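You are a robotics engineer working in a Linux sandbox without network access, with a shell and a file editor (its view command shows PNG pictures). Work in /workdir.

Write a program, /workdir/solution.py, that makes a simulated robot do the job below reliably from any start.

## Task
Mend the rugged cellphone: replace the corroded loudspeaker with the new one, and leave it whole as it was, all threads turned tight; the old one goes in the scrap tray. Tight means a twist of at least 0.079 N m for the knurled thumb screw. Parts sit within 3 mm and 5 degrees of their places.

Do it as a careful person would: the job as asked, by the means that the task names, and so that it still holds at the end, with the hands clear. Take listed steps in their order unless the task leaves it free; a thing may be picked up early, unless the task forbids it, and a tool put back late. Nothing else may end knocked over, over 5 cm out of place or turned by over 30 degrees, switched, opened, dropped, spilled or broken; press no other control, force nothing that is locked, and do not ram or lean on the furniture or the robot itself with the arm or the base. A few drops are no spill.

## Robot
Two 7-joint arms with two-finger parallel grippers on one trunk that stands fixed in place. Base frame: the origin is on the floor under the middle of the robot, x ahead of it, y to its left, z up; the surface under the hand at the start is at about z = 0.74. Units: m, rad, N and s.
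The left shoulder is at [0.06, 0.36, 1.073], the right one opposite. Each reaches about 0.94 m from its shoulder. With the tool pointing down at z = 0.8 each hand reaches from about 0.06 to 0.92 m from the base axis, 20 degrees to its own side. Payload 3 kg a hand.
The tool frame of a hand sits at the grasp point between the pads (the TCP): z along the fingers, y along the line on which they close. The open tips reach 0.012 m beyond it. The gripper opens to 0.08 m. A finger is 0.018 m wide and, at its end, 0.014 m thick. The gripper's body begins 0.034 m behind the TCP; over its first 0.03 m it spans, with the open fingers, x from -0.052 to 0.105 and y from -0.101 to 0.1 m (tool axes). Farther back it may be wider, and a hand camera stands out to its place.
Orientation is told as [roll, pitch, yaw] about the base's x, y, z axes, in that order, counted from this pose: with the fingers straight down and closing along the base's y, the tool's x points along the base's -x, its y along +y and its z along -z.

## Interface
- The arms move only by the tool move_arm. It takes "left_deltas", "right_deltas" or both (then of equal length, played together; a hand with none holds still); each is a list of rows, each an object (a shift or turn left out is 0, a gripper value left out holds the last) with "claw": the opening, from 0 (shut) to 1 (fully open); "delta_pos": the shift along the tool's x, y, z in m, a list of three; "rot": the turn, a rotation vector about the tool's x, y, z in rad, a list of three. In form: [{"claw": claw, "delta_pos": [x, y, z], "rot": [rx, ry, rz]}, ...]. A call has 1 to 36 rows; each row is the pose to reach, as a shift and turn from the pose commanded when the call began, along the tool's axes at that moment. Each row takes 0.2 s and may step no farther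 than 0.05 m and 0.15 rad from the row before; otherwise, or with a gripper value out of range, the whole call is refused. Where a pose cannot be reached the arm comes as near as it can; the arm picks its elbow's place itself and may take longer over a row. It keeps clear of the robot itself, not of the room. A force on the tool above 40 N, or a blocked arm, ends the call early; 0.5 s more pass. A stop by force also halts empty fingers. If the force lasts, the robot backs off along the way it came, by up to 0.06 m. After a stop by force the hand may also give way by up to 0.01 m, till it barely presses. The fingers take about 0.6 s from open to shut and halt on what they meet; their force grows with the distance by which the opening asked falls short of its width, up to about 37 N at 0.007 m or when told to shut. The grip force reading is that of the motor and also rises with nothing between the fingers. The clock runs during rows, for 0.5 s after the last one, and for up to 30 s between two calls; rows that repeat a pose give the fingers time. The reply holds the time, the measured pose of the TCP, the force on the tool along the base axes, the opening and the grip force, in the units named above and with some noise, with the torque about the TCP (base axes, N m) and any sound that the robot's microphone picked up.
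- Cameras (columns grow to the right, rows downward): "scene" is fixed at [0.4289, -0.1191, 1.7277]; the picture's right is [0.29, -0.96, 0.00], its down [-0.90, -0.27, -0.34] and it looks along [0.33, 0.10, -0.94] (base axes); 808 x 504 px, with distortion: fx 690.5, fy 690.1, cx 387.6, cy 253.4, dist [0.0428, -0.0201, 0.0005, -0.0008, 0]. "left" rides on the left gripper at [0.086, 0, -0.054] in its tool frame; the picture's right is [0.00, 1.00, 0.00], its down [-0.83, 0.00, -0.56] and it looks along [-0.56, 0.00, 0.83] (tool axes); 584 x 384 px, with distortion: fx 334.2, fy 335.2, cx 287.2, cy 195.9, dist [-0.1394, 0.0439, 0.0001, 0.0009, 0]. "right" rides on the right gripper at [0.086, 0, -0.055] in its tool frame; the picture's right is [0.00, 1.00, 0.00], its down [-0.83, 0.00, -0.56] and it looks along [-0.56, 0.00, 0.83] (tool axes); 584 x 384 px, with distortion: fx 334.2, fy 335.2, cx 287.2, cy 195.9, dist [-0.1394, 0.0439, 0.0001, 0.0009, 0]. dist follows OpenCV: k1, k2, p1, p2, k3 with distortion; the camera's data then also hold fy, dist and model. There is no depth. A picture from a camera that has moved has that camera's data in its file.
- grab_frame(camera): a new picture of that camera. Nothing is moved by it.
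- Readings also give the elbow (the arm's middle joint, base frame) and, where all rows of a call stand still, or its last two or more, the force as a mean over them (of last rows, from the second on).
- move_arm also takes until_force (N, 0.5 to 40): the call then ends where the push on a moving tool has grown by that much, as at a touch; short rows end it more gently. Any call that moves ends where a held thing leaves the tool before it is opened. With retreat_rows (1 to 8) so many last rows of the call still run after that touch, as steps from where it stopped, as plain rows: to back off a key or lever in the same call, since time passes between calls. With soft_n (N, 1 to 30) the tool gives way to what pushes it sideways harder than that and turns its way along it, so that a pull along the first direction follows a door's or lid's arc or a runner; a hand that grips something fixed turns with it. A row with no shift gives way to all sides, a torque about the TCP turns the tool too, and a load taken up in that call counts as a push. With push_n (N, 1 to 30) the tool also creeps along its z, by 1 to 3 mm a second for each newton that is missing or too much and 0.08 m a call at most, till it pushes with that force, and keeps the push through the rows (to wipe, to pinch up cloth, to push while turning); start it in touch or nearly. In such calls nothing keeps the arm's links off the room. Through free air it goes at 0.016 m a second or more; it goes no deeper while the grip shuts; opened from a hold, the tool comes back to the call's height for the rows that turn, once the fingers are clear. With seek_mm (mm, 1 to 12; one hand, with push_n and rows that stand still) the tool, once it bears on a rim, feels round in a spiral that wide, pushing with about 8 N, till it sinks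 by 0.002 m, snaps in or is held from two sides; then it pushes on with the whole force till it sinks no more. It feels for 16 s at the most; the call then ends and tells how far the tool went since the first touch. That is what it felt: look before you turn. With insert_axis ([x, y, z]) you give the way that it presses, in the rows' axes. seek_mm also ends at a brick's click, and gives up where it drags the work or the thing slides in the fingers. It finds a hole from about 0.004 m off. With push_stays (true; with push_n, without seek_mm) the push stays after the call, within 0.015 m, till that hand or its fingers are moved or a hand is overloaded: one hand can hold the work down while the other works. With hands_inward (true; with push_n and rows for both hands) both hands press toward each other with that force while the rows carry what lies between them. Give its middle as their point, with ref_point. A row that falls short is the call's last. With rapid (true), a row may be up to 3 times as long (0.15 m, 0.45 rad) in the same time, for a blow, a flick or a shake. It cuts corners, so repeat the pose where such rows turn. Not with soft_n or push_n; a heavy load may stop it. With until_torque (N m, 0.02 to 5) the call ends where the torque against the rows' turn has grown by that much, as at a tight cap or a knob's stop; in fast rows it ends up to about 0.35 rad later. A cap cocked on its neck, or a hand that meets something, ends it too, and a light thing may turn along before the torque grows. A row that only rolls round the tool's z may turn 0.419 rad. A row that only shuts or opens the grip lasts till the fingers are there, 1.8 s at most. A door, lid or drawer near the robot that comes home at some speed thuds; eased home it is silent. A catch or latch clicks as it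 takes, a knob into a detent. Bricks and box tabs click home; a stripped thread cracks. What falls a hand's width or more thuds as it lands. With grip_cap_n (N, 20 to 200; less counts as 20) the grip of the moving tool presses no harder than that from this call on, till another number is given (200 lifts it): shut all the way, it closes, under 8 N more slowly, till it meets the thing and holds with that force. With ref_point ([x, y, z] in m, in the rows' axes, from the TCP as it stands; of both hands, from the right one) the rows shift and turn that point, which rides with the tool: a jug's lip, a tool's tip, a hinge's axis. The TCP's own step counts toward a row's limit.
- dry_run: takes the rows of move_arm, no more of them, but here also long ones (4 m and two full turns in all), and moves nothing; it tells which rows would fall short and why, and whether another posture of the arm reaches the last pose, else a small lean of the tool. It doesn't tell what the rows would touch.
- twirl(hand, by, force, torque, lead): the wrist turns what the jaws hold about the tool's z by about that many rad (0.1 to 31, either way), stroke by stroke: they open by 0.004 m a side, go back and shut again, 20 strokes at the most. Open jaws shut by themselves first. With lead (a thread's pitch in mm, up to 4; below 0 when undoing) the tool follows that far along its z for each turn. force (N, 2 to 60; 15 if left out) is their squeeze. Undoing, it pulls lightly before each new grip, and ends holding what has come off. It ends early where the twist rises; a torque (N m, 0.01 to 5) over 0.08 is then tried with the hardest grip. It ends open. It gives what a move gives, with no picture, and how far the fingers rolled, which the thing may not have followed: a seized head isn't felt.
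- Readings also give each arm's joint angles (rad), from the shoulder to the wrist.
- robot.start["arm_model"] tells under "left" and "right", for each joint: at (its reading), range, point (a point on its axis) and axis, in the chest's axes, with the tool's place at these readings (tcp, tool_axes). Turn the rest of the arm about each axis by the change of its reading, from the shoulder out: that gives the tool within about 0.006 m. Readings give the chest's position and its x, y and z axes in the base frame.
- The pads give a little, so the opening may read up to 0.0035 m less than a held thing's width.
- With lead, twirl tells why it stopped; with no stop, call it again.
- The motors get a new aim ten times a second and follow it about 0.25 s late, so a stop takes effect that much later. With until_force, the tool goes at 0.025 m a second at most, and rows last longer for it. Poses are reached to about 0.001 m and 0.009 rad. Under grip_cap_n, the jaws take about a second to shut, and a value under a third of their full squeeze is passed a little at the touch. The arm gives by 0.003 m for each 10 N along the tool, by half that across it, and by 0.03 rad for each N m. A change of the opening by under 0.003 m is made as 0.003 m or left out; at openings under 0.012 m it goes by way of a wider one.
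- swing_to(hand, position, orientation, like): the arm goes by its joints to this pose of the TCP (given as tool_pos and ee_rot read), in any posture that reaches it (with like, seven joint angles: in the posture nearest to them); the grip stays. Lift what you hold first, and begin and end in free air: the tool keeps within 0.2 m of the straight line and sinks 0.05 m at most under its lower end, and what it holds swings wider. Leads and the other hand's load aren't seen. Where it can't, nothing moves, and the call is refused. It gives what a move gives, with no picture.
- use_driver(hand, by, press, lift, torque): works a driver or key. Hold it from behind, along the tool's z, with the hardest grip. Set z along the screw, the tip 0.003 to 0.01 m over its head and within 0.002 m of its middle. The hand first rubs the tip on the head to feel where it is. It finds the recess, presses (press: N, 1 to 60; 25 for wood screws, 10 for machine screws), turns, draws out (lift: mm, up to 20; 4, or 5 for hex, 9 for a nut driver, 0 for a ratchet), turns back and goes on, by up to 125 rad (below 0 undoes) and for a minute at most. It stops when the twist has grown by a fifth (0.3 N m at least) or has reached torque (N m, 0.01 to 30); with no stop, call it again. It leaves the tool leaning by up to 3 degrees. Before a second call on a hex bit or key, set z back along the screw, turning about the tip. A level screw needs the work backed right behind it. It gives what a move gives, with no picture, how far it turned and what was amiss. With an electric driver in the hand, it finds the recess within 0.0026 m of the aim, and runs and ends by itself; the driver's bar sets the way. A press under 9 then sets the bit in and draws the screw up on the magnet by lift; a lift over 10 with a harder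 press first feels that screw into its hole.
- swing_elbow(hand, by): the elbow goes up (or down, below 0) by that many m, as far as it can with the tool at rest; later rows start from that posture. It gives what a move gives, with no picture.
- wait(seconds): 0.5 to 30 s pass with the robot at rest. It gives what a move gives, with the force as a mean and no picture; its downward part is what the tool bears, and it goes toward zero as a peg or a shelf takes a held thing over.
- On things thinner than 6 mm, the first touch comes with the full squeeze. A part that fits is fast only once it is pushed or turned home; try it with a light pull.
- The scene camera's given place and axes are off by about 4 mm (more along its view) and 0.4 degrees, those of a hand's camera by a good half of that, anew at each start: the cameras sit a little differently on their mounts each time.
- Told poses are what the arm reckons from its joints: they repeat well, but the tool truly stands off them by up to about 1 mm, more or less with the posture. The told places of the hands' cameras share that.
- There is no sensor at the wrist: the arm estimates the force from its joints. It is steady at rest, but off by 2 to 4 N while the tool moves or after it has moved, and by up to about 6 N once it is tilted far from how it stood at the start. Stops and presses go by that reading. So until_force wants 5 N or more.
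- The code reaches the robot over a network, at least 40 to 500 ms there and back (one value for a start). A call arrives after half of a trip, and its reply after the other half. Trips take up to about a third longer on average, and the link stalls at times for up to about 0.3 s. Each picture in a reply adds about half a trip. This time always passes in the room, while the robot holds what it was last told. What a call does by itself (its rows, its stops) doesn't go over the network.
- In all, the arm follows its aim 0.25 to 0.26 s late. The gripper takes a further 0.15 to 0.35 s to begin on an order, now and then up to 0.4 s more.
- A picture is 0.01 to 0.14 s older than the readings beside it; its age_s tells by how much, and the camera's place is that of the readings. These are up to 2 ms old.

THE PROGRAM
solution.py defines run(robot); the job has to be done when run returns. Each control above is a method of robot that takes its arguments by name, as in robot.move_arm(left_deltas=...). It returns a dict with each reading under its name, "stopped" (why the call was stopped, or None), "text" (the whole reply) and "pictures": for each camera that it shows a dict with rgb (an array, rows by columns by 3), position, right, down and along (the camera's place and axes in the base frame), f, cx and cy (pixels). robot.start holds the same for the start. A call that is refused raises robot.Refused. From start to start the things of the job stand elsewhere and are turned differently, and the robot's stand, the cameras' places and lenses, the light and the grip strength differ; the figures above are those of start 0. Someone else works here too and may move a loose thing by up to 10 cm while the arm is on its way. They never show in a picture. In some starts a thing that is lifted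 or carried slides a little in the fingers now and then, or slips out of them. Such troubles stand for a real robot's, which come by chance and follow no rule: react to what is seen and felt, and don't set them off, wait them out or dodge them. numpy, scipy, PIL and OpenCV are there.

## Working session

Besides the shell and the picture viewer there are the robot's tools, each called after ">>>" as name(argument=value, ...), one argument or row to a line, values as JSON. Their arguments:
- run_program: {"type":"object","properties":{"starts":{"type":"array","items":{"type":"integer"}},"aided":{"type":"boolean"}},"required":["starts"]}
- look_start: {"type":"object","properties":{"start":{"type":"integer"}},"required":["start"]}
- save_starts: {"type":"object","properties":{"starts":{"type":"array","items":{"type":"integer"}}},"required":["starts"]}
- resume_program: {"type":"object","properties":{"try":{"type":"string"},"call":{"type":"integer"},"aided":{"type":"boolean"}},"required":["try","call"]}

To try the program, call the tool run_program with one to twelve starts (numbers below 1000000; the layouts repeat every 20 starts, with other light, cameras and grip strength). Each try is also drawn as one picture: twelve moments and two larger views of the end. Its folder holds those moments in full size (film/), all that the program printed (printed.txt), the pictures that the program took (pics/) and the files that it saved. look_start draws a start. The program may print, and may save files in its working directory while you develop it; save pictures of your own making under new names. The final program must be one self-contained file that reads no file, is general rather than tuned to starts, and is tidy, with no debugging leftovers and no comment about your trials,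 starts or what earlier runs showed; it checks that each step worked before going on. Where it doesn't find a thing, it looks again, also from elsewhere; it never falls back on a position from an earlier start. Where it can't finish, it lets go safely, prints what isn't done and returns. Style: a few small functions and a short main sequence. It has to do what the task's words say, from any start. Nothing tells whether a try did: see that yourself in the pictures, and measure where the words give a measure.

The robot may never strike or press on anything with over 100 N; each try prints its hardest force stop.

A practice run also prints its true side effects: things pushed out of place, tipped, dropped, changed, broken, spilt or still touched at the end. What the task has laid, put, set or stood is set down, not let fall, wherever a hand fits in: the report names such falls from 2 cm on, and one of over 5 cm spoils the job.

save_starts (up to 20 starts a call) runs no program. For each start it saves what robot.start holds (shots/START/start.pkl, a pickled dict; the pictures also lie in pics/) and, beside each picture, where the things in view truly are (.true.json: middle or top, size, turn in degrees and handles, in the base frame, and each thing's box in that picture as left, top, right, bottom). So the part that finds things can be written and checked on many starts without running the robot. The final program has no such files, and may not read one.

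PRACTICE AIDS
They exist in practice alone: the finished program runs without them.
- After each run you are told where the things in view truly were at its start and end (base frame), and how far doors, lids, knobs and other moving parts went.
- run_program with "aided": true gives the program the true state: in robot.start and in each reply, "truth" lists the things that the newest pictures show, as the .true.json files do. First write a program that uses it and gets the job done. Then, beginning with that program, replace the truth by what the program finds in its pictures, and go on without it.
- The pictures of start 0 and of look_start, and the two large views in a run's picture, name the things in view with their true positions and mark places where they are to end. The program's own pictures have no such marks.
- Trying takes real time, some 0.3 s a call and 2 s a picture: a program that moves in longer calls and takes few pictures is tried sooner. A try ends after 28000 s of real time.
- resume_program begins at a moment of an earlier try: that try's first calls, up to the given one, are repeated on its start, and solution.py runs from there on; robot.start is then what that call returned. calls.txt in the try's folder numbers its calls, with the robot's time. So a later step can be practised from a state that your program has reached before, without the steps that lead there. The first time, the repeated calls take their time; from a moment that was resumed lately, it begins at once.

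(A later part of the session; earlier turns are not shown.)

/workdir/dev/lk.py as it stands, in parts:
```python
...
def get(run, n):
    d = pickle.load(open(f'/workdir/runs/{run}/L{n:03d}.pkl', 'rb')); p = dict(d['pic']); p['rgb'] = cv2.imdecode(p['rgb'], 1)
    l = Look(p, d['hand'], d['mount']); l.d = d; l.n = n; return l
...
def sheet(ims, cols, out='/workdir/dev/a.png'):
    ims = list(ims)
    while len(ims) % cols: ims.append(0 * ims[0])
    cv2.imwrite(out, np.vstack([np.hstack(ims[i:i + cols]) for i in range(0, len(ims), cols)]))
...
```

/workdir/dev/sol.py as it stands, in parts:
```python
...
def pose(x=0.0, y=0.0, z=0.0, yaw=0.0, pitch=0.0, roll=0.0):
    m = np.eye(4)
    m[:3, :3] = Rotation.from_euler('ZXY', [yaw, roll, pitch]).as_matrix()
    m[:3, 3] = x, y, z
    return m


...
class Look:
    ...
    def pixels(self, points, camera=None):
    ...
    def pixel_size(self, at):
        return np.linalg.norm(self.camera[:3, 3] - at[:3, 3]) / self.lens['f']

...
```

>>> run_program(
  starts=[60,61,62,63,64,65],
  aided=true,
)

```text
start 60: the program ran to its end; ended at 399 s after 117 calls; force stops 0; side effects: none; picture: runs/032_start60/film.png
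truly, at the start (base frame, m): new loudspeaker middle [0.803, -0.219, 0.755], turned -98.0 degrees; yellow rear shell middle [0.708, 0.01, 0.771], turned -90.0 degrees; knurled thumb screw middle [0.708, 0.065, 0.782], turned -90.0 degrees; knurled thumb screw middle [0.708, -0.045, 0.782], turned -90.0 degrees; scrap tray top [0.638, -0.23, 0.744], turned -90.0 degrees; scrap tray middle [0.638, -0.23, 0.751], turned -90.0 degrees; spare part rest middle [0.803, -0.219, 0.746], turned -98.0 degrees; screw stand middle [0.788, 0.21, 0.746], turned -90.0 degrees; rugged cellphone middle [0.708, 0.01, 0.766], turned -90.0 degrees
truly, at the end (base frame, m): new loudspeaker middle [0.803, -0.219, 0.755], turned -98.0 degrees; yellow rear shell middle [0.708, 0.01, 0.771], turned -90.0 degrees; knurled thumb screw middle [0.685, 0.232, 0.748], turned -153.0 degrees; knurled thumb screw middle [0.708, -0.045, 0.782], turned -90.0 degrees; scrap tray top [0.638, -0.23, 0.744], turned -90.0 degrees; scrap tray middle [0.638, -0.23, 0.751], turned -90.0 degrees
Stopped, as the upper thumb screw is nowhere to be seen. Not done: take out the upper thumb screw; take out the lower thumb screw
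calls 117 looks 47 t 399.2

start 61: the program ran to its end; ended at 645 s after 157 calls; force stops 0; side effects: none; picture: runs/032_start61/film.png
truly, at the start (base frame, m): new loudspeaker middle [0.687, -0.163, 0.755], turned -75.0 degrees; yellow rear shell middle [0.658, 0.11, 0.771], turned -90.0 degrees; knurled thumb screw middle [0.658, 0.165, 0.782], turned -90.0 degrees; knurled thumb screw middle [0.658, 0.055, 0.782], turned -90.0 degrees; scrap tray top [0.619, -0.053, 0.744], turned -173.0 degrees; spare part rest middle [0.687, -0.163, 0.746], turned -75.0 degrees; scrap tray middle [0.619, -0.053, 0.751], turned -173.0 degrees; rugged cellphone middle [0.658, 0.11, 0.766], turned -90.0 degrees; screw stand middle [0.738, 0.31, 0.746], turned -90.0 degrees; leaflet middle [0.943, 0.007, 0.873], turned -86.0 degrees
truly, at the end (base frame, m): new loudspeaker middle [0.687, -0.163, 0.755], turned -75.0 degrees; yellow rear shell middle [0.658, 0.11, 0.771], turned -90.0 degrees; knurled thumb screw middle [0.738, 0.335, 0.753], turned -60.0 degrees; knurled thumb screw middle [0.801, 0.18, 0.746], turned -46.0 degrees; scrap tray top [0.619, -0.053, 0.744], turned -173.0 degrees; screw stand middle [0.738, 0.31, 0.746], turned -90.0 degrees; spare part rest middle [0.687, -0.163, 0.746], turned -75.0 degrees; module board middle [0.653, -0.675, 0.746], turned -90.0 degrees; rugged cellphone middle [0.658, 0.11, 0.766], turned -90.0 degrees
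Stopped, as the lower thumb screw is nowhere to be seen. Not done: take out the lower thumb screw
calls 157 looks 56 t 645.2

start 62: the program ran to its end; ended at 402 s after 104 calls; force stops 0; side effects: none; picture: runs/032_start62/film.png
truly, at the start (base frame, m): new loudspeaker middle [0.62, -0.175, 0.755], turned -82.0 degrees; yellow rear shell middle [0.558, 0.01, 0.771], turned -90.0 degrees; knurled thumb screw middle [0.558, 0.065, 0.782], turned -90.0 degrees; knurled thumb screw middle [0.558, -0.045, 0.782], turned -90.0 degrees; scrap tray top [0.488, -0.23, 0.744], turned -90.0 degrees; rugged cellphone middle [0.558, 0.01, 0.766], turned -90.0 degrees; leaflet middle [0.818, 0.089, 0.873], turned -79.0 degrees; screw stand middle [0.638, 0.21, 0.746], turned -90.0 degrees; scrap tray middle [0.488, -0.23, 0.751], turned -90.0 degrees; spare part rest middle [0.62, -0.175, 0.746], turned -82.0 degrees
truly, at the end (base frame, m): new loudspeaker middle [0.62, -0.175, 0.755], turned -82.0 degrees; yellow rear shell middle [0.558, 0.01, 0.771], turned -90.0 degrees; knurled thumb screw middle [0.601, 0.17, 0.748], turned 158.0 degrees; knurled thumb screw middle [0.558, -0.045, 0.782], turned -90.0 degrees; scrap tray top [0.488, -0.23, 0.744], turned -90.0 degrees; black thumb nut middle [0.453, 0.586, 0.753], turned -90.0 degrees; scrap tray middle [0.488, -0.23, 0.751], turned -90.0 degrees; red clamp bar middle [0.513, 0.67, 0.757], turned -90.0 degrees; screw stand middle [0.638, 0.21, 0.746], turned -90.0 degrees; spare part rest middle [0.62, -0.175, 0.746], turned -82.0 degrees; clamp rest middle [0.553, 0.67, 0.746], turned -90.0 degrees; pressure plate middle [0.643, 0.67, 0.757], turned -90.0 degrees
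Stopped, as the upper thumb screw is nowhere to be seen. Not done: take out the upper thumb screw; take out the lower thumb screw
calls 104 looks 42 t 401.4

start 63: the program ran to its end; ended at 612 s after 154 calls; force stops 0; side effects: none; picture: runs/032_start63/film.png
truly, at the start (base frame, m): new loudspeaker middle [0.648, -0.125, 0.755], turned -96.0 degrees; yellow rear shell middle [0.608, 0.16, 0.771], turned -90.0 degrees; knurled thumb screw middle [0.608, 0.215, 0.782], turned -90.0 degrees; knurled thumb screw middle [0.608, 0.105, 0.782], turned -90.0 degrees; scrap tray top [0.549, -0.005, 0.744], turned 158.0 degrees; spare part rest middle [0.648, -0.125, 0.746], turned -96.0 degrees; scrap tray middle [0.549, -0.005, 0.751], turned 158.0 degrees; screw stand middle [0.688, 0.36, 0.746], turned -90.0 degrees; rugged cellphone middle [0.608, 0.16, 0.766], turned -90.0 degrees; leaflet middle [0.894, 0.053, 0.873], turned -78.0 degrees
truly, at the end (base frame, m): new loudspeaker middle [0.648, -0.125, 0.755], turned -96.0 degrees; yellow rear shell middle [0.608, 0.161, 0.771], turned -90.0 degrees; knurled thumb screw middle [0.688, 0.384, 0.753], turned -56.0 degrees; knurled thumb screw middle [0.688, 0.336, 0.753], turned -56.0 degrees; scrap tray top [0.549, -0.005, 0.744], turned 158.0 degrees; screw stand middle [0.688, 0.36, 0.746], turned -90.0 degrees; module board middle [0.603, -0.625, 0.746], turned -90.0 degrees; rugged cellphone middle [0.608, 0.16, 0.766], turned -90.0 degrees; spare part rest middle [0.648, -0.125, 0.746], turned -96.0 degrees
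calls 154 looks 52 t 612.3

start 64: the program ran to its end; ended at 391 s after 117 calls; force stops 0; side effects: none; picture: runs/032_start64/film.png
truly, at the start (base frame, m): new loudspeaker middle [0.694, -0.059, 0.755], turned -105.0 degrees; yellow rear shell middle [0.608, 0.11, 0.771], turned -90.0 degrees; knurled thumb screw middle [0.608, 0.165, 0.782], turned -90.0 degrees; knurled thumb screw middle [0.608, 0.055, 0.782], turned -90.0 degrees; scrap tray top [0.538, -0.13, 0.744], turned -90.0 degrees; screw stand middle [0.688, 0.31, 0.746], turned -90.0 degrees; scrap tray middle [0.538, -0.13, 0.751], turned -90.0 degrees; rugged cellphone middle [0.608, 0.11, 0.766], turned -90.0 degrees; spare part rest middle [0.694, -0.059, 0.746], turned -105.0 degrees; leaflet middle [0.897, 0.101, 0.873], turned -82.0 degrees
truly, at the end (base frame, m): new loudspeaker middle [0.694, -0.059, 0.755], turned -105.0 degrees; yellow rear shell middle [0.608, 0.11, 0.771], turned -90.0 degrees; knurled thumb screw middle [0.591, 0.24, 0.748], turned -44.0 degrees; knurled thumb screw middle [0.608, 0.055, 0.782], turned -90.0 degrees; scrap tray top [0.538, -0.13, 0.744], turned -90.0 degrees; screw stand middle [0.688, 0.31, 0.746], turned -90.0 degrees; scrap tray middle [0.538, -0.13, 0.751], turned -90.0 degrees; module board middle [0.603, -0.675, 0.746], turned -90.0 degrees; rugged cellphone middle [0.608, 0.11, 0.766], turned -90.0 degrees
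Stopped, as the upper thumb screw is nowhere to be seen. Not done: take out the upper thumb screw; take out the lower thumb screw
calls 117 looks 47 t 391.2

start 65: the program ran to its end; ended at 529 s after 166 calls; force stops 0; side effects: none; picture: runs/032_start65/film.png
truly, at the start (base frame, m): new loudspeaker middle [0.628, -0.072, 0.755], turned -86.0 degrees; yellow rear shell middle [0.658, 0.06, 0.771], turned -90.0 degrees; knurled thumb screw middle [0.658, 0.115, 0.782], turned -90.0 degrees; knurled thumb screw middle [0.658, 0.005, 0.782], turned -90.0 degrees; scrap tray top [0.588, -0.18, 0.744], turned -90.0 degrees; scrap tray middle [0.588, -0.18, 0.751], turned -90.0 degrees; screw stand middle [0.738, 0.26, 0.746], turned -90.0 degrees; spare part rest middle [0.628, -0.072, 0.746], turned -86.0 degrees; rugged cellphone middle [0.658, 0.06, 0.766], turned -90.0 degrees; leaflet middle [0.948, -0.068, 0.873], turned -86.0 degrees
truly, at the end (base frame, m): new loudspeaker middle [0.628, -0.072, 0.755], turned -86.0 degrees; yellow rear shell middle [0.658, 0.06, 0.771], turned -90.0 degrees; knurled thumb screw middle [0.673, 0.167, 0.748], turned 37.0 degrees; knurled thumb screw middle [0.658, 0.005, 0.782], turned -90.0 degrees; scrap tray top [0.588, -0.18, 0.744], turned -90.0 degrees; scrap tray middle [0.588, -0.18, 0.751], turned -90.0 degrees; screw stand middle [0.738, 0.26, 0.746], turned -90.0 degrees
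Stopped, as the upper thumb screw is nowhere to be seen. Not done: take out the upper thumb screw; take out the lower thumb screw
calls 166 looks 59 t 528.5
```

```bash
cd /workdir/dev; python sm.py 032
```

```text
032_start60 g41 |0 |1 DROP@64 any(z749,t0) low@75:screw=0.41 any(z748,t90) any(z748,t90) low@106:screw=0.38 low@108:screw=0.42
     Stopped, as the upper thumb screw is nowhere to be seen. Not done: take out the upper thumb screw; take out the lower thumb screw
032_start61 g33 |0 |1 DROP@64 any(z749,t0) ok-0.4 |2 DROP@118 any(z746,t57) any(z746,t57) any(z746,t57)
     Stopped, as the lower thumb screw is nowhere to be seen. Not done: take out the lower thumb screw
032_start62 g40 |0 |1 DROP@64 any(z748,t90) any(z748,t90) low@83:screw=0.4 low@85:screw=0.39 any(z748,t90)
     Stopped, as the upper thumb screw is nowhere to be seen. Not done: take out the upper thumb screw; take out the lower thumb screw
032_start63 g36 |0 |1 DROP@64 any(z749,t0) ok0.5 |2 DROP@118 any(z749,t1) HELD@143:1.0[1.4,-0.1,0.0,-0.0,-0.0,-0.0] ok-0.0
032_start64 g41 |0 |1 DROP@64 any(z749,t1) low@75:screw=0.5 any(z748,t90) low@90:screw=0.42 low@92:screw=0.45 any(z748,t90)
     Stopped, as the upper thumb screw is nowhere to be seen. Not done: take out the upper thumb screw; take out the lower thumb screw
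032_start65 g42 |0 |1 DROP@64 any(z749,t0) NOGRIP@87 NOGRIP@95 NOGRIP@103 NOGRIP@112 drag@115 any(z748,t90) any(z748,t90) low@145:screw=0.34 low@147:screw=0.33 any(z748,t90)
     Stopped, as the upper thumb screw is nowhere to be seen. Not done: take out the upper thumb screw; take out the lower thumb screw
```

```bash
cd /workdir/dev; cat lg.sh; grep -E "DROPPED|anyhow|fit (LOOSE|FLAT)|grasp|drag" ../runs/032_start6[0-5]/log.txt | awk '$2>=64' | sed 's/.*runs.032_start//; s/log.txt://; s/thumb screw//; s/array//g; s/  */ /g' | cut -c1-210 | grep -v "63/" | head -50
```

```text
#!/bin/bash
# lg.sh RUN [from] [to]: the log without plain moves
awk -v a=${2:-0} -v b=${3:-99999} '$1>=a && $1<=b' /workdir/runs/$1/log.txt | grep -v "move_ [lr] [0-9]*  \[" | grep -v "fit FLAT" | sed "s/'until_force'/uf/; s/  */ /g" | cut -c1-${W:-200}
60/ 64 288.9 DROPPED upper hand [769.2 174.9 811.0 21.7 0.3 -0.1] true [756, 152, 749, -57.0, 0]
60/ 71 297.2 anyhow upper [25, 26, 27] [([755.8, 152.0, 757.5, 0.0, -0.0, -0.0]), ([755.9, 151.8, 757.4, 0.0, -0.0, 0.0])] true [756, 152, 749, -57.0, 0]
60/ 75 309.0 fit LOOSE upper [28, 29] [755.8 151.9 757.5 -0.0 -0.4 -0.3] 0.41 step [ 0.0 -0.0 -0.0 -0.3 -0.4 -0.0] true [685, 232, 748, -153.0, 90]
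60/ 85 324.0 anyhow upper [32, 33, 34] [([896.4, 275.2, 788.2, -0.0, 0.0, 0.0]), ([914.4, 241.2, 757.8, -0.0, -0.0, -0.0])] true [685, 232, 748, -153.0, 90]
60/ 101 364.6 anyhow upper [39, 40, 41] [([707.5, -44.0, 791.7, -0.0, -0.0, -0.0]), ([708.0, -44.3, 790.8, -0.0, -0.0, -0.0])] true [685, 232, 748, -153.0, 90]
60/ 106 379.2 fit LOOSE upper [42, 43] [677.7 241.8 745.0 119.8 77.7 -0.6] 0.38 step [-9.2 0.9 -3.4 3.2 -4.5 0.0] true [685, 232, 748, -153.0, 90]
60/ 108 381.1 fit LOOSE upper [42, 44] [679.6 240.1 749.0 118.8 75.8 -0.4] 0.42 step [-13.4 0.2 -5.4 4.3 -6.4 -0.0] true [685, 232, 748, -153.0, 90]
61/ 64 288.2 DROPPED upper hand [725.5 285.6 811.6 18.3 0.2 0.2] true [716, 271, 749, -63.0, 0]
61/ 71 296.4 anyhow upper [25, 26, 27] [([716.6, 271.0, 757.2, -0.0, -0.0, 0.0]), ([716.5, 271.0, 757.3, 0.0, -0.0, 0.0])] true [716, 271, 749, -63.0, 0]
61/ 75 308.5 fit LOOSE upper [28, 29] [716.5 271.1 757.1 -0.0 -0.1 -0.1] 0.94 step [ 0.1 0.1 -0.1 -0.1 -0.1 0.0] true [716, 271, 749, -63.0, 0]
61/ 75 308.5 fit FLAT upper [28, 29] [716.4 271.0 757.2 0.0 -0.0 -0.0] 0.94 step [-0.1 -0.1 -0.0 -0.0 -0.0 0.0] true [716, 271, 749, -63.0, 0]
61/ 79 312.3 fit LOOSE screw stand [30, 31] [738.3 309.5 742.1 0.2 0.1 0.4] 0.9 step [ 0.3 0.0 -0.3 0.4 0.1 0.3] true [738, 310, 746, -90.0, 0]
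61/ 79 312.3 fit FLAT screw stand [30, 31] [738.4 309.6 742.0 -0.0 -0.0 0.0] 0.9 step [ 0.0 0.1 0.0 0.0 -0.0 -0.3] true [738, 310, 746, -90.0, 0]
61/ 83 316.5 fit LOOSE upper [32, 33] [716.3 271.0 757.7 -0.1 0.4 -0.4] 0.94 step [-0.6 -0.3 0.6 -0.4 0.4 -0.0] true [716, 271, 749, -63.0, 0]
61/ 83 316.5 fit FLAT upper [32, 33] [716.6 271.1 757.2 -0.1 -0.0 -0.0] 0.94 step [ 0.4 0.1 0.0 -0.0 -0.0 -0.0] true [716, 271, 749, -63.0, 0]
61/ 86 325.4 grasp ok upper [716.6 271.1 760.7 -0.0 -0.0 -0.0] true [716, 272, 749, -63.0, 1]
61/ 98 347.4 fit LOOSE upper [35, 36] [738.1 333.7 761.8 -0.1 1.5 1.9] 0.94 step [ 0.5 0.1 -0.7 1.9 1.5 -0.0] true [738, 335, 753, -60.0, 4]
61/ 98 347.4 fit FLAT upper [35, 36] [737.6 333.7 762.5 -0.0 0.0 0.0] 0.88 step [-0.5 -0.0 -0.0 0.0 0.0 0.0] true [738, 335, 753, -60.0, 4]
61/ 102 351.3 fit LOOSE screw stand [37, 38] [737.9 310.0 742.1 0.4 0.0 0.3] 0.92 step [ 0.1 0.0 -0.3 0.3 0.0 0.2] true [738, 310, 746, -90.0, 0]
61/ 102 351.3 fit FLAT screw stand [37, 38] [737.9 310.1 742.0 0.2 -0.0 0.0] 0.92 step [ 0.1 0.1 0.0 0.0 -0.0 -0.2] true [738, 310, 746, -90.0, 0]
61/ 106 357.7 fit LOOSE rear shell [39, 40] [657.9 110.0 781.2 -90.0 0.1 -0.2] 0.92 step [-0.1 0.0 0.1 -0.2 0.1 -0.0] true [658, 110, 771, -90.0, 0]
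61/ 106 357.7 fit FLAT rear shell [39, 40] [657.9 109.8 781.0 -90.0 -0.0 -0.0] 0.91 step [ 0.2 0.0 0.0 -0.0 -0.0 -0.0] true [658, 110, 771, -90.0, 0]
61/ 109 365.4 grasp ok lower [657.9 54.8 794.5 -0.0 0.0 -0.0] true [658, 55, 782, -90.0, 0]
61/ 118 560.0 DROPPED lower hand [699.4 190.3 812.0 47.4 -0.1 0.0] true [801, 180, 746, -46.0, 57]
61/ 125 568.0 anyhow lower [41, 42, 43] [([796.4, 176.0, 751.7, 171.9, 52.6, 0.5]), ([796.4, 176.2, 751.5, 165.8, 54.8, -2.2])] true [801, 180, 746, -46.0, 57]
61/ 134 592.7 anyhow lower [45, 46, 47] [([737.9, 333.4, 761.8, 0.0, -0.0, 0.0]), ([737.9, 333.5, 761.7, 0.0, -0.0, 0.0])] true [801, 180, 746, -46.0, 57]
61/ 150 624.7 anyhow lower [52, 53, 54] [([737.4, 333.2, 762.3, -0.0, -0.0, 0.0]), ([737.5, 333.2, 762.2, 0.0, -0.0, 0.0])] true [801, 180, 746, -46.0, 57]
62/ 64 301.5 DROPPED upper hand [616.8 172.0 811.4 27.1 0.1 0.2] true [601, 170, 748, 158.0, 90]
62/ 71 310.9 anyhow upper [25, 26, 27] [([603.9, 178.7, 749.2, 75.3, 78.0, -0.5]), ([603.9, 178.5, 748.7, 74.1, 81.1, -0.4])] true [601, 170, 748, 158.0, 90]
62/ 79 332.5 anyhow upper [29, 30, 31] [([746.1, 202.0, 757.9, -0.0, -0.0, -0.0]), ([725.6, 175.8, 792.4, 0.0, -0.0, 0.0])] true [601, 170, 748, 158.0, 90]
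62/ 83 346.0 fit LOOSE upper [32, 33] [603.5 179.9 745.7 72.5 74.9 3.3] 0.4 step [-7.0 1.9 -2.1 3.9 -4.4 0.0] true [601, 170, 748, 158.0, 90]
62/ 85 348.2 fit LOOSE upper [32, 34] [603.1 179.7 746.3 73.2 74.4 3.1] 0.39 step [-7.7 2.2 -2.3 3.1 -4.8 0.0] true [601, 170, 748, 158.0, 90]
62/ 95 369.1 anyhow upper [37, 38, 39] [([555.3, -44.4, 792.2, 0.0, -0.0, -0.0]), ([554.8, -44.1, 793.0, -0.0, -0.0, -0.0])] true [601, 170, 748, 158.0, 90]
64/ 64 283.6 DROPPED upper hand [652.2 246.2 811.6 50.1 -0.1 0.1] true [643, 230, 749, -19.0, 1]
64/ 71 291.0 anyhow upper [25, 26, 27] [([643.2, 229.8, 757.8, -0.0, -0.0, -0.0]), ([643.2, 229.6, 757.5, -0.0, -0.0, -0.0])] true [643, 230, 749, -19.0, 1]
64/ 75 302.5 fit LOOSE upper [28, 29] [642.9 229.7 757.5 0.2 0.1 -0.6] 0.5 step [ 0.1 -0.2 -0.2 -0.6 0.1 -0.0] true [591, 240, 748, -44.0, 90]
64/ 86 324.0 anyhow upper [32, 33, 34] [([809.9, 219.0, 775.0, -0.0, -0.0, -0.0]), ([ 585.3, 233.4, 747.5, -134.2, 93.1, 0.0])] true [591, 240, 748, -44.0, 90]
64/ 90 335.3 fit LOOSE upper [35, 36] [ 583.9 231.5 744.6 -134.4 90.5 -0.0] 0.42 step [-2.1 -0.7 -0.8 0.3 -2.6 -0.0] true [591, 240, 748, -44.0, 90]
64/ 92 336.9 fit LOOSE upper [35, 37] [ 583.0 230.4 742.3 -133.4 92.4 0.0] 0.45 step [ 0.1 -0.6 0.8 -0.8 -0.6 0.0] true [591, 240, 748, -44.0, 90]
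64/ 106 365.3 anyhow upper [41, 42, 43] [([609.0, 54.7, 789.4, -0.0, -0.0, -0.0]), ([608.7, 55.0, 790.1, -0.0, -0.0, -0.0])] true [591, 240, 748, -44.0, 90]
65/ 64 289.4 DROPPED upper hand [692.9 177.9 811.2 59.7 0.1 0.1] true [683, 159, 749, -14.0, 0]
65/ 71 297.8 anyhow upper [25, 26, 27] [([682.6, 158.9, 758.0, 0.0, -0.0, -0.0]), ([682.7, 158.9, 758.1, -0.0, -0.0, -0.0])] true [683, 159, 749, -14.0, 0]
65/ 75 309.8 fit LOOSE upper [28, 29] [683.2 159.2 756.9 -0.0 -0.1 -0.5] 0.94 step [ 0.6 -0.3 -1.1 -0.5 -0.1 -0.0] true [683, 159, 749, -14.0, 0]
65/ 75 309.8 fit FLAT upper [28, 29] [682.3 159.3 758.0 -0.0 0.0 -0.0] 0.97 step [-0.9 0.1 -0.0 -0.0 0.0 -0.0] true [683, 159, 749, -14.0, 0]
65/ 79 313.9 fit LOOSE screw stand [30, 31] [738.4 259.8 742.1 0.0 0.2 0.2] 1.0 step [-0.0 -0.1 -0.3 0.2 0.2 0.1] true [738, 260, 746, -90.0, 0]
65/ 79 313.9 fit FLAT screw stand [30, 31] [738.4 259.9 742.0 -0.1 0.0 0.0] 1.0 step [ 0.0 0.0 0.0 0.0 0.0 -0.1] true [738, 260, 746, -90.0, 0]
65/ 83 318.1 fit LOOSE upper [32, 33] [683.8 159.0 756.2 0.0 -0.4 -0.3] 0.94 step [ 1.3 -0.6 -1.7 -0.3 -0.4 -0.0] true [683, 159, 749, -14.0, 0]
65/ 83 318.1 fit FLAT upper [32, 33] [683.8 159.0 756.2 -0.0 -0.0 -0.0] 0.94 step [-0.0 0.0 -0.0 -0.0 -0.0 -0.0] true [683, 159, 749, -14.0, 0]
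65/ 87 328.4 grasp NOGRIP upper [683.8 159.0 759.7 0.0 -0.0 -0.0] true [683, 159, 749, -14.0, 0]
65/ 91 331.9 fit LOOSE upper [34, 35] [683.1 159.2 757.0 0.1 -0.2 -0.8] 1.0 step [-0.5 0.1 0.5 -0.8 -0.2 0.0] true [683, 159, 749, -14.0, 0]
```

```bash
cd /workdir/dev; python - <<'E'
from lk import *
ims=[]
def crop(run,n,p,half=0.02):
    l=get(run,n); c=l.pixels(np.array(p)/1000); h=half/l.pixel_size(pose(*np.array(p)/1000)); s=125/h
    im=cv2.warpAffine(l.lens['rgb'],np.array([[s,0,125-s*c[0]],[0,s,125-s*c[1]]]),(250,250),flags=cv2.INTER_CUBIC)[:,:,::-1].copy()
    cv2.putText(im,f"{run[-2:]} {n}",(4,14),0,0.5,(255,0,255),1); return im
for run,ns,p in (('032_start60',(32,33,34,42,43,44),(685,232,748)),('032_start61',(41,42,43,44,45,46),(801,180,746)),('032_start62',(25,26,27,28,32,33),(601,170,748)),('032_start64',(32,33,34,35,36,37),(591,240,748)),('032_start65',(44,45,46,51,52,53),(673,167,748))):
    ims+=[crop(run,n,p) for n in ns]
sheet(ims,6)
E
W=230 ./lg.sh 032_start65 83 116 | grep -v "fit " | head -30
```

```text
 85 325.2 move_ l 24 {uf: 8} [684.0 159.0 771.4 -0.1 0.1 -0.1] F [-1.1 0.3 -0.4] Tz 0.0 w 0.0302 g 0.0 STOP 
 87 328.4 move_ l 7 {uf: 20} [683.5 159.1 806.7 0.0 0.1 0.0] F [-0.3 0.6 -2.1] Tz -0.1 w 0.0302 g 0.0 
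 87 328.4 grasp NOGRIP upper thumb screw [683.8 159.0 759.7 0.0 -0.0 -0.0] true [683, 159, 749, -14.0, 0]
 93 340.7 move_ l 24 {uf: 8} [683.5 158.6 764.5 57.3 0.0 0.0] F [-1.4 0.7 0.9] Tz 0.15 w 0.0302 g 0.0 STOP 
 95 344.1 move_ l 8 {uf: 20} [683.3 159.1 807.1 57.3 -0.1 0.1] F [-0.9 2.0 -1.7] Tz 0.02 w 0.0302 g 0.1 
 95 344.1 grasp NOGRIP upper thumb screw [683.7 159.1 759.7 57.3 -0.0 -0.0] true [683, 159, 749, -14.0, 0]
 101 359.4 move_ l 24 {uf: 8} [683.6 159.2 764.4 111.1 0.1 0.2] F [-0.6 0.3 1.0] Tz -0.07 w 0.0298 g 0.0 STOP 
 103 362.8 move_ l 8 {uf: 20} [683.8 159.5 807.0 111.1 0.1 0.1] F [-1.5 0.7 -1.3] Tz -0.01 w 0.0298 g 0.0 
 103 362.8 grasp NOGRIP upper thumb screw [683.8 158.9 759.7 114.6 0.0 -0.0] true [683, 159, 749, -14.0, 0]
 110 381.8 move_ l 24 {uf: 8} [683.3 158.9 771.5 172.0 0.2 0.0] F [-0.8 0.6 1.7] Tz 0.15 w 0.0295 g 0.0 STOP 
 112 385.1 move_ l 7 {uf: 20} [683.8 158.9 807.3 172.0 0.2 -0.1] F [-1.5 -0.2 -1.0] Tz 0.09 w 0.0295 g 0.0 
 112 385.1 grasp NOGRIP upper thumb screw [683.6 159.1 759.7 171.9 0.0 0.0] true [683, 159, 749, -14.0, 0]
 115 392.7 drag [683.6 159.1 756.2 171.9 0.0 0.0] [675.6 171.1 740.0 -0.0 0.0 0.0]
```

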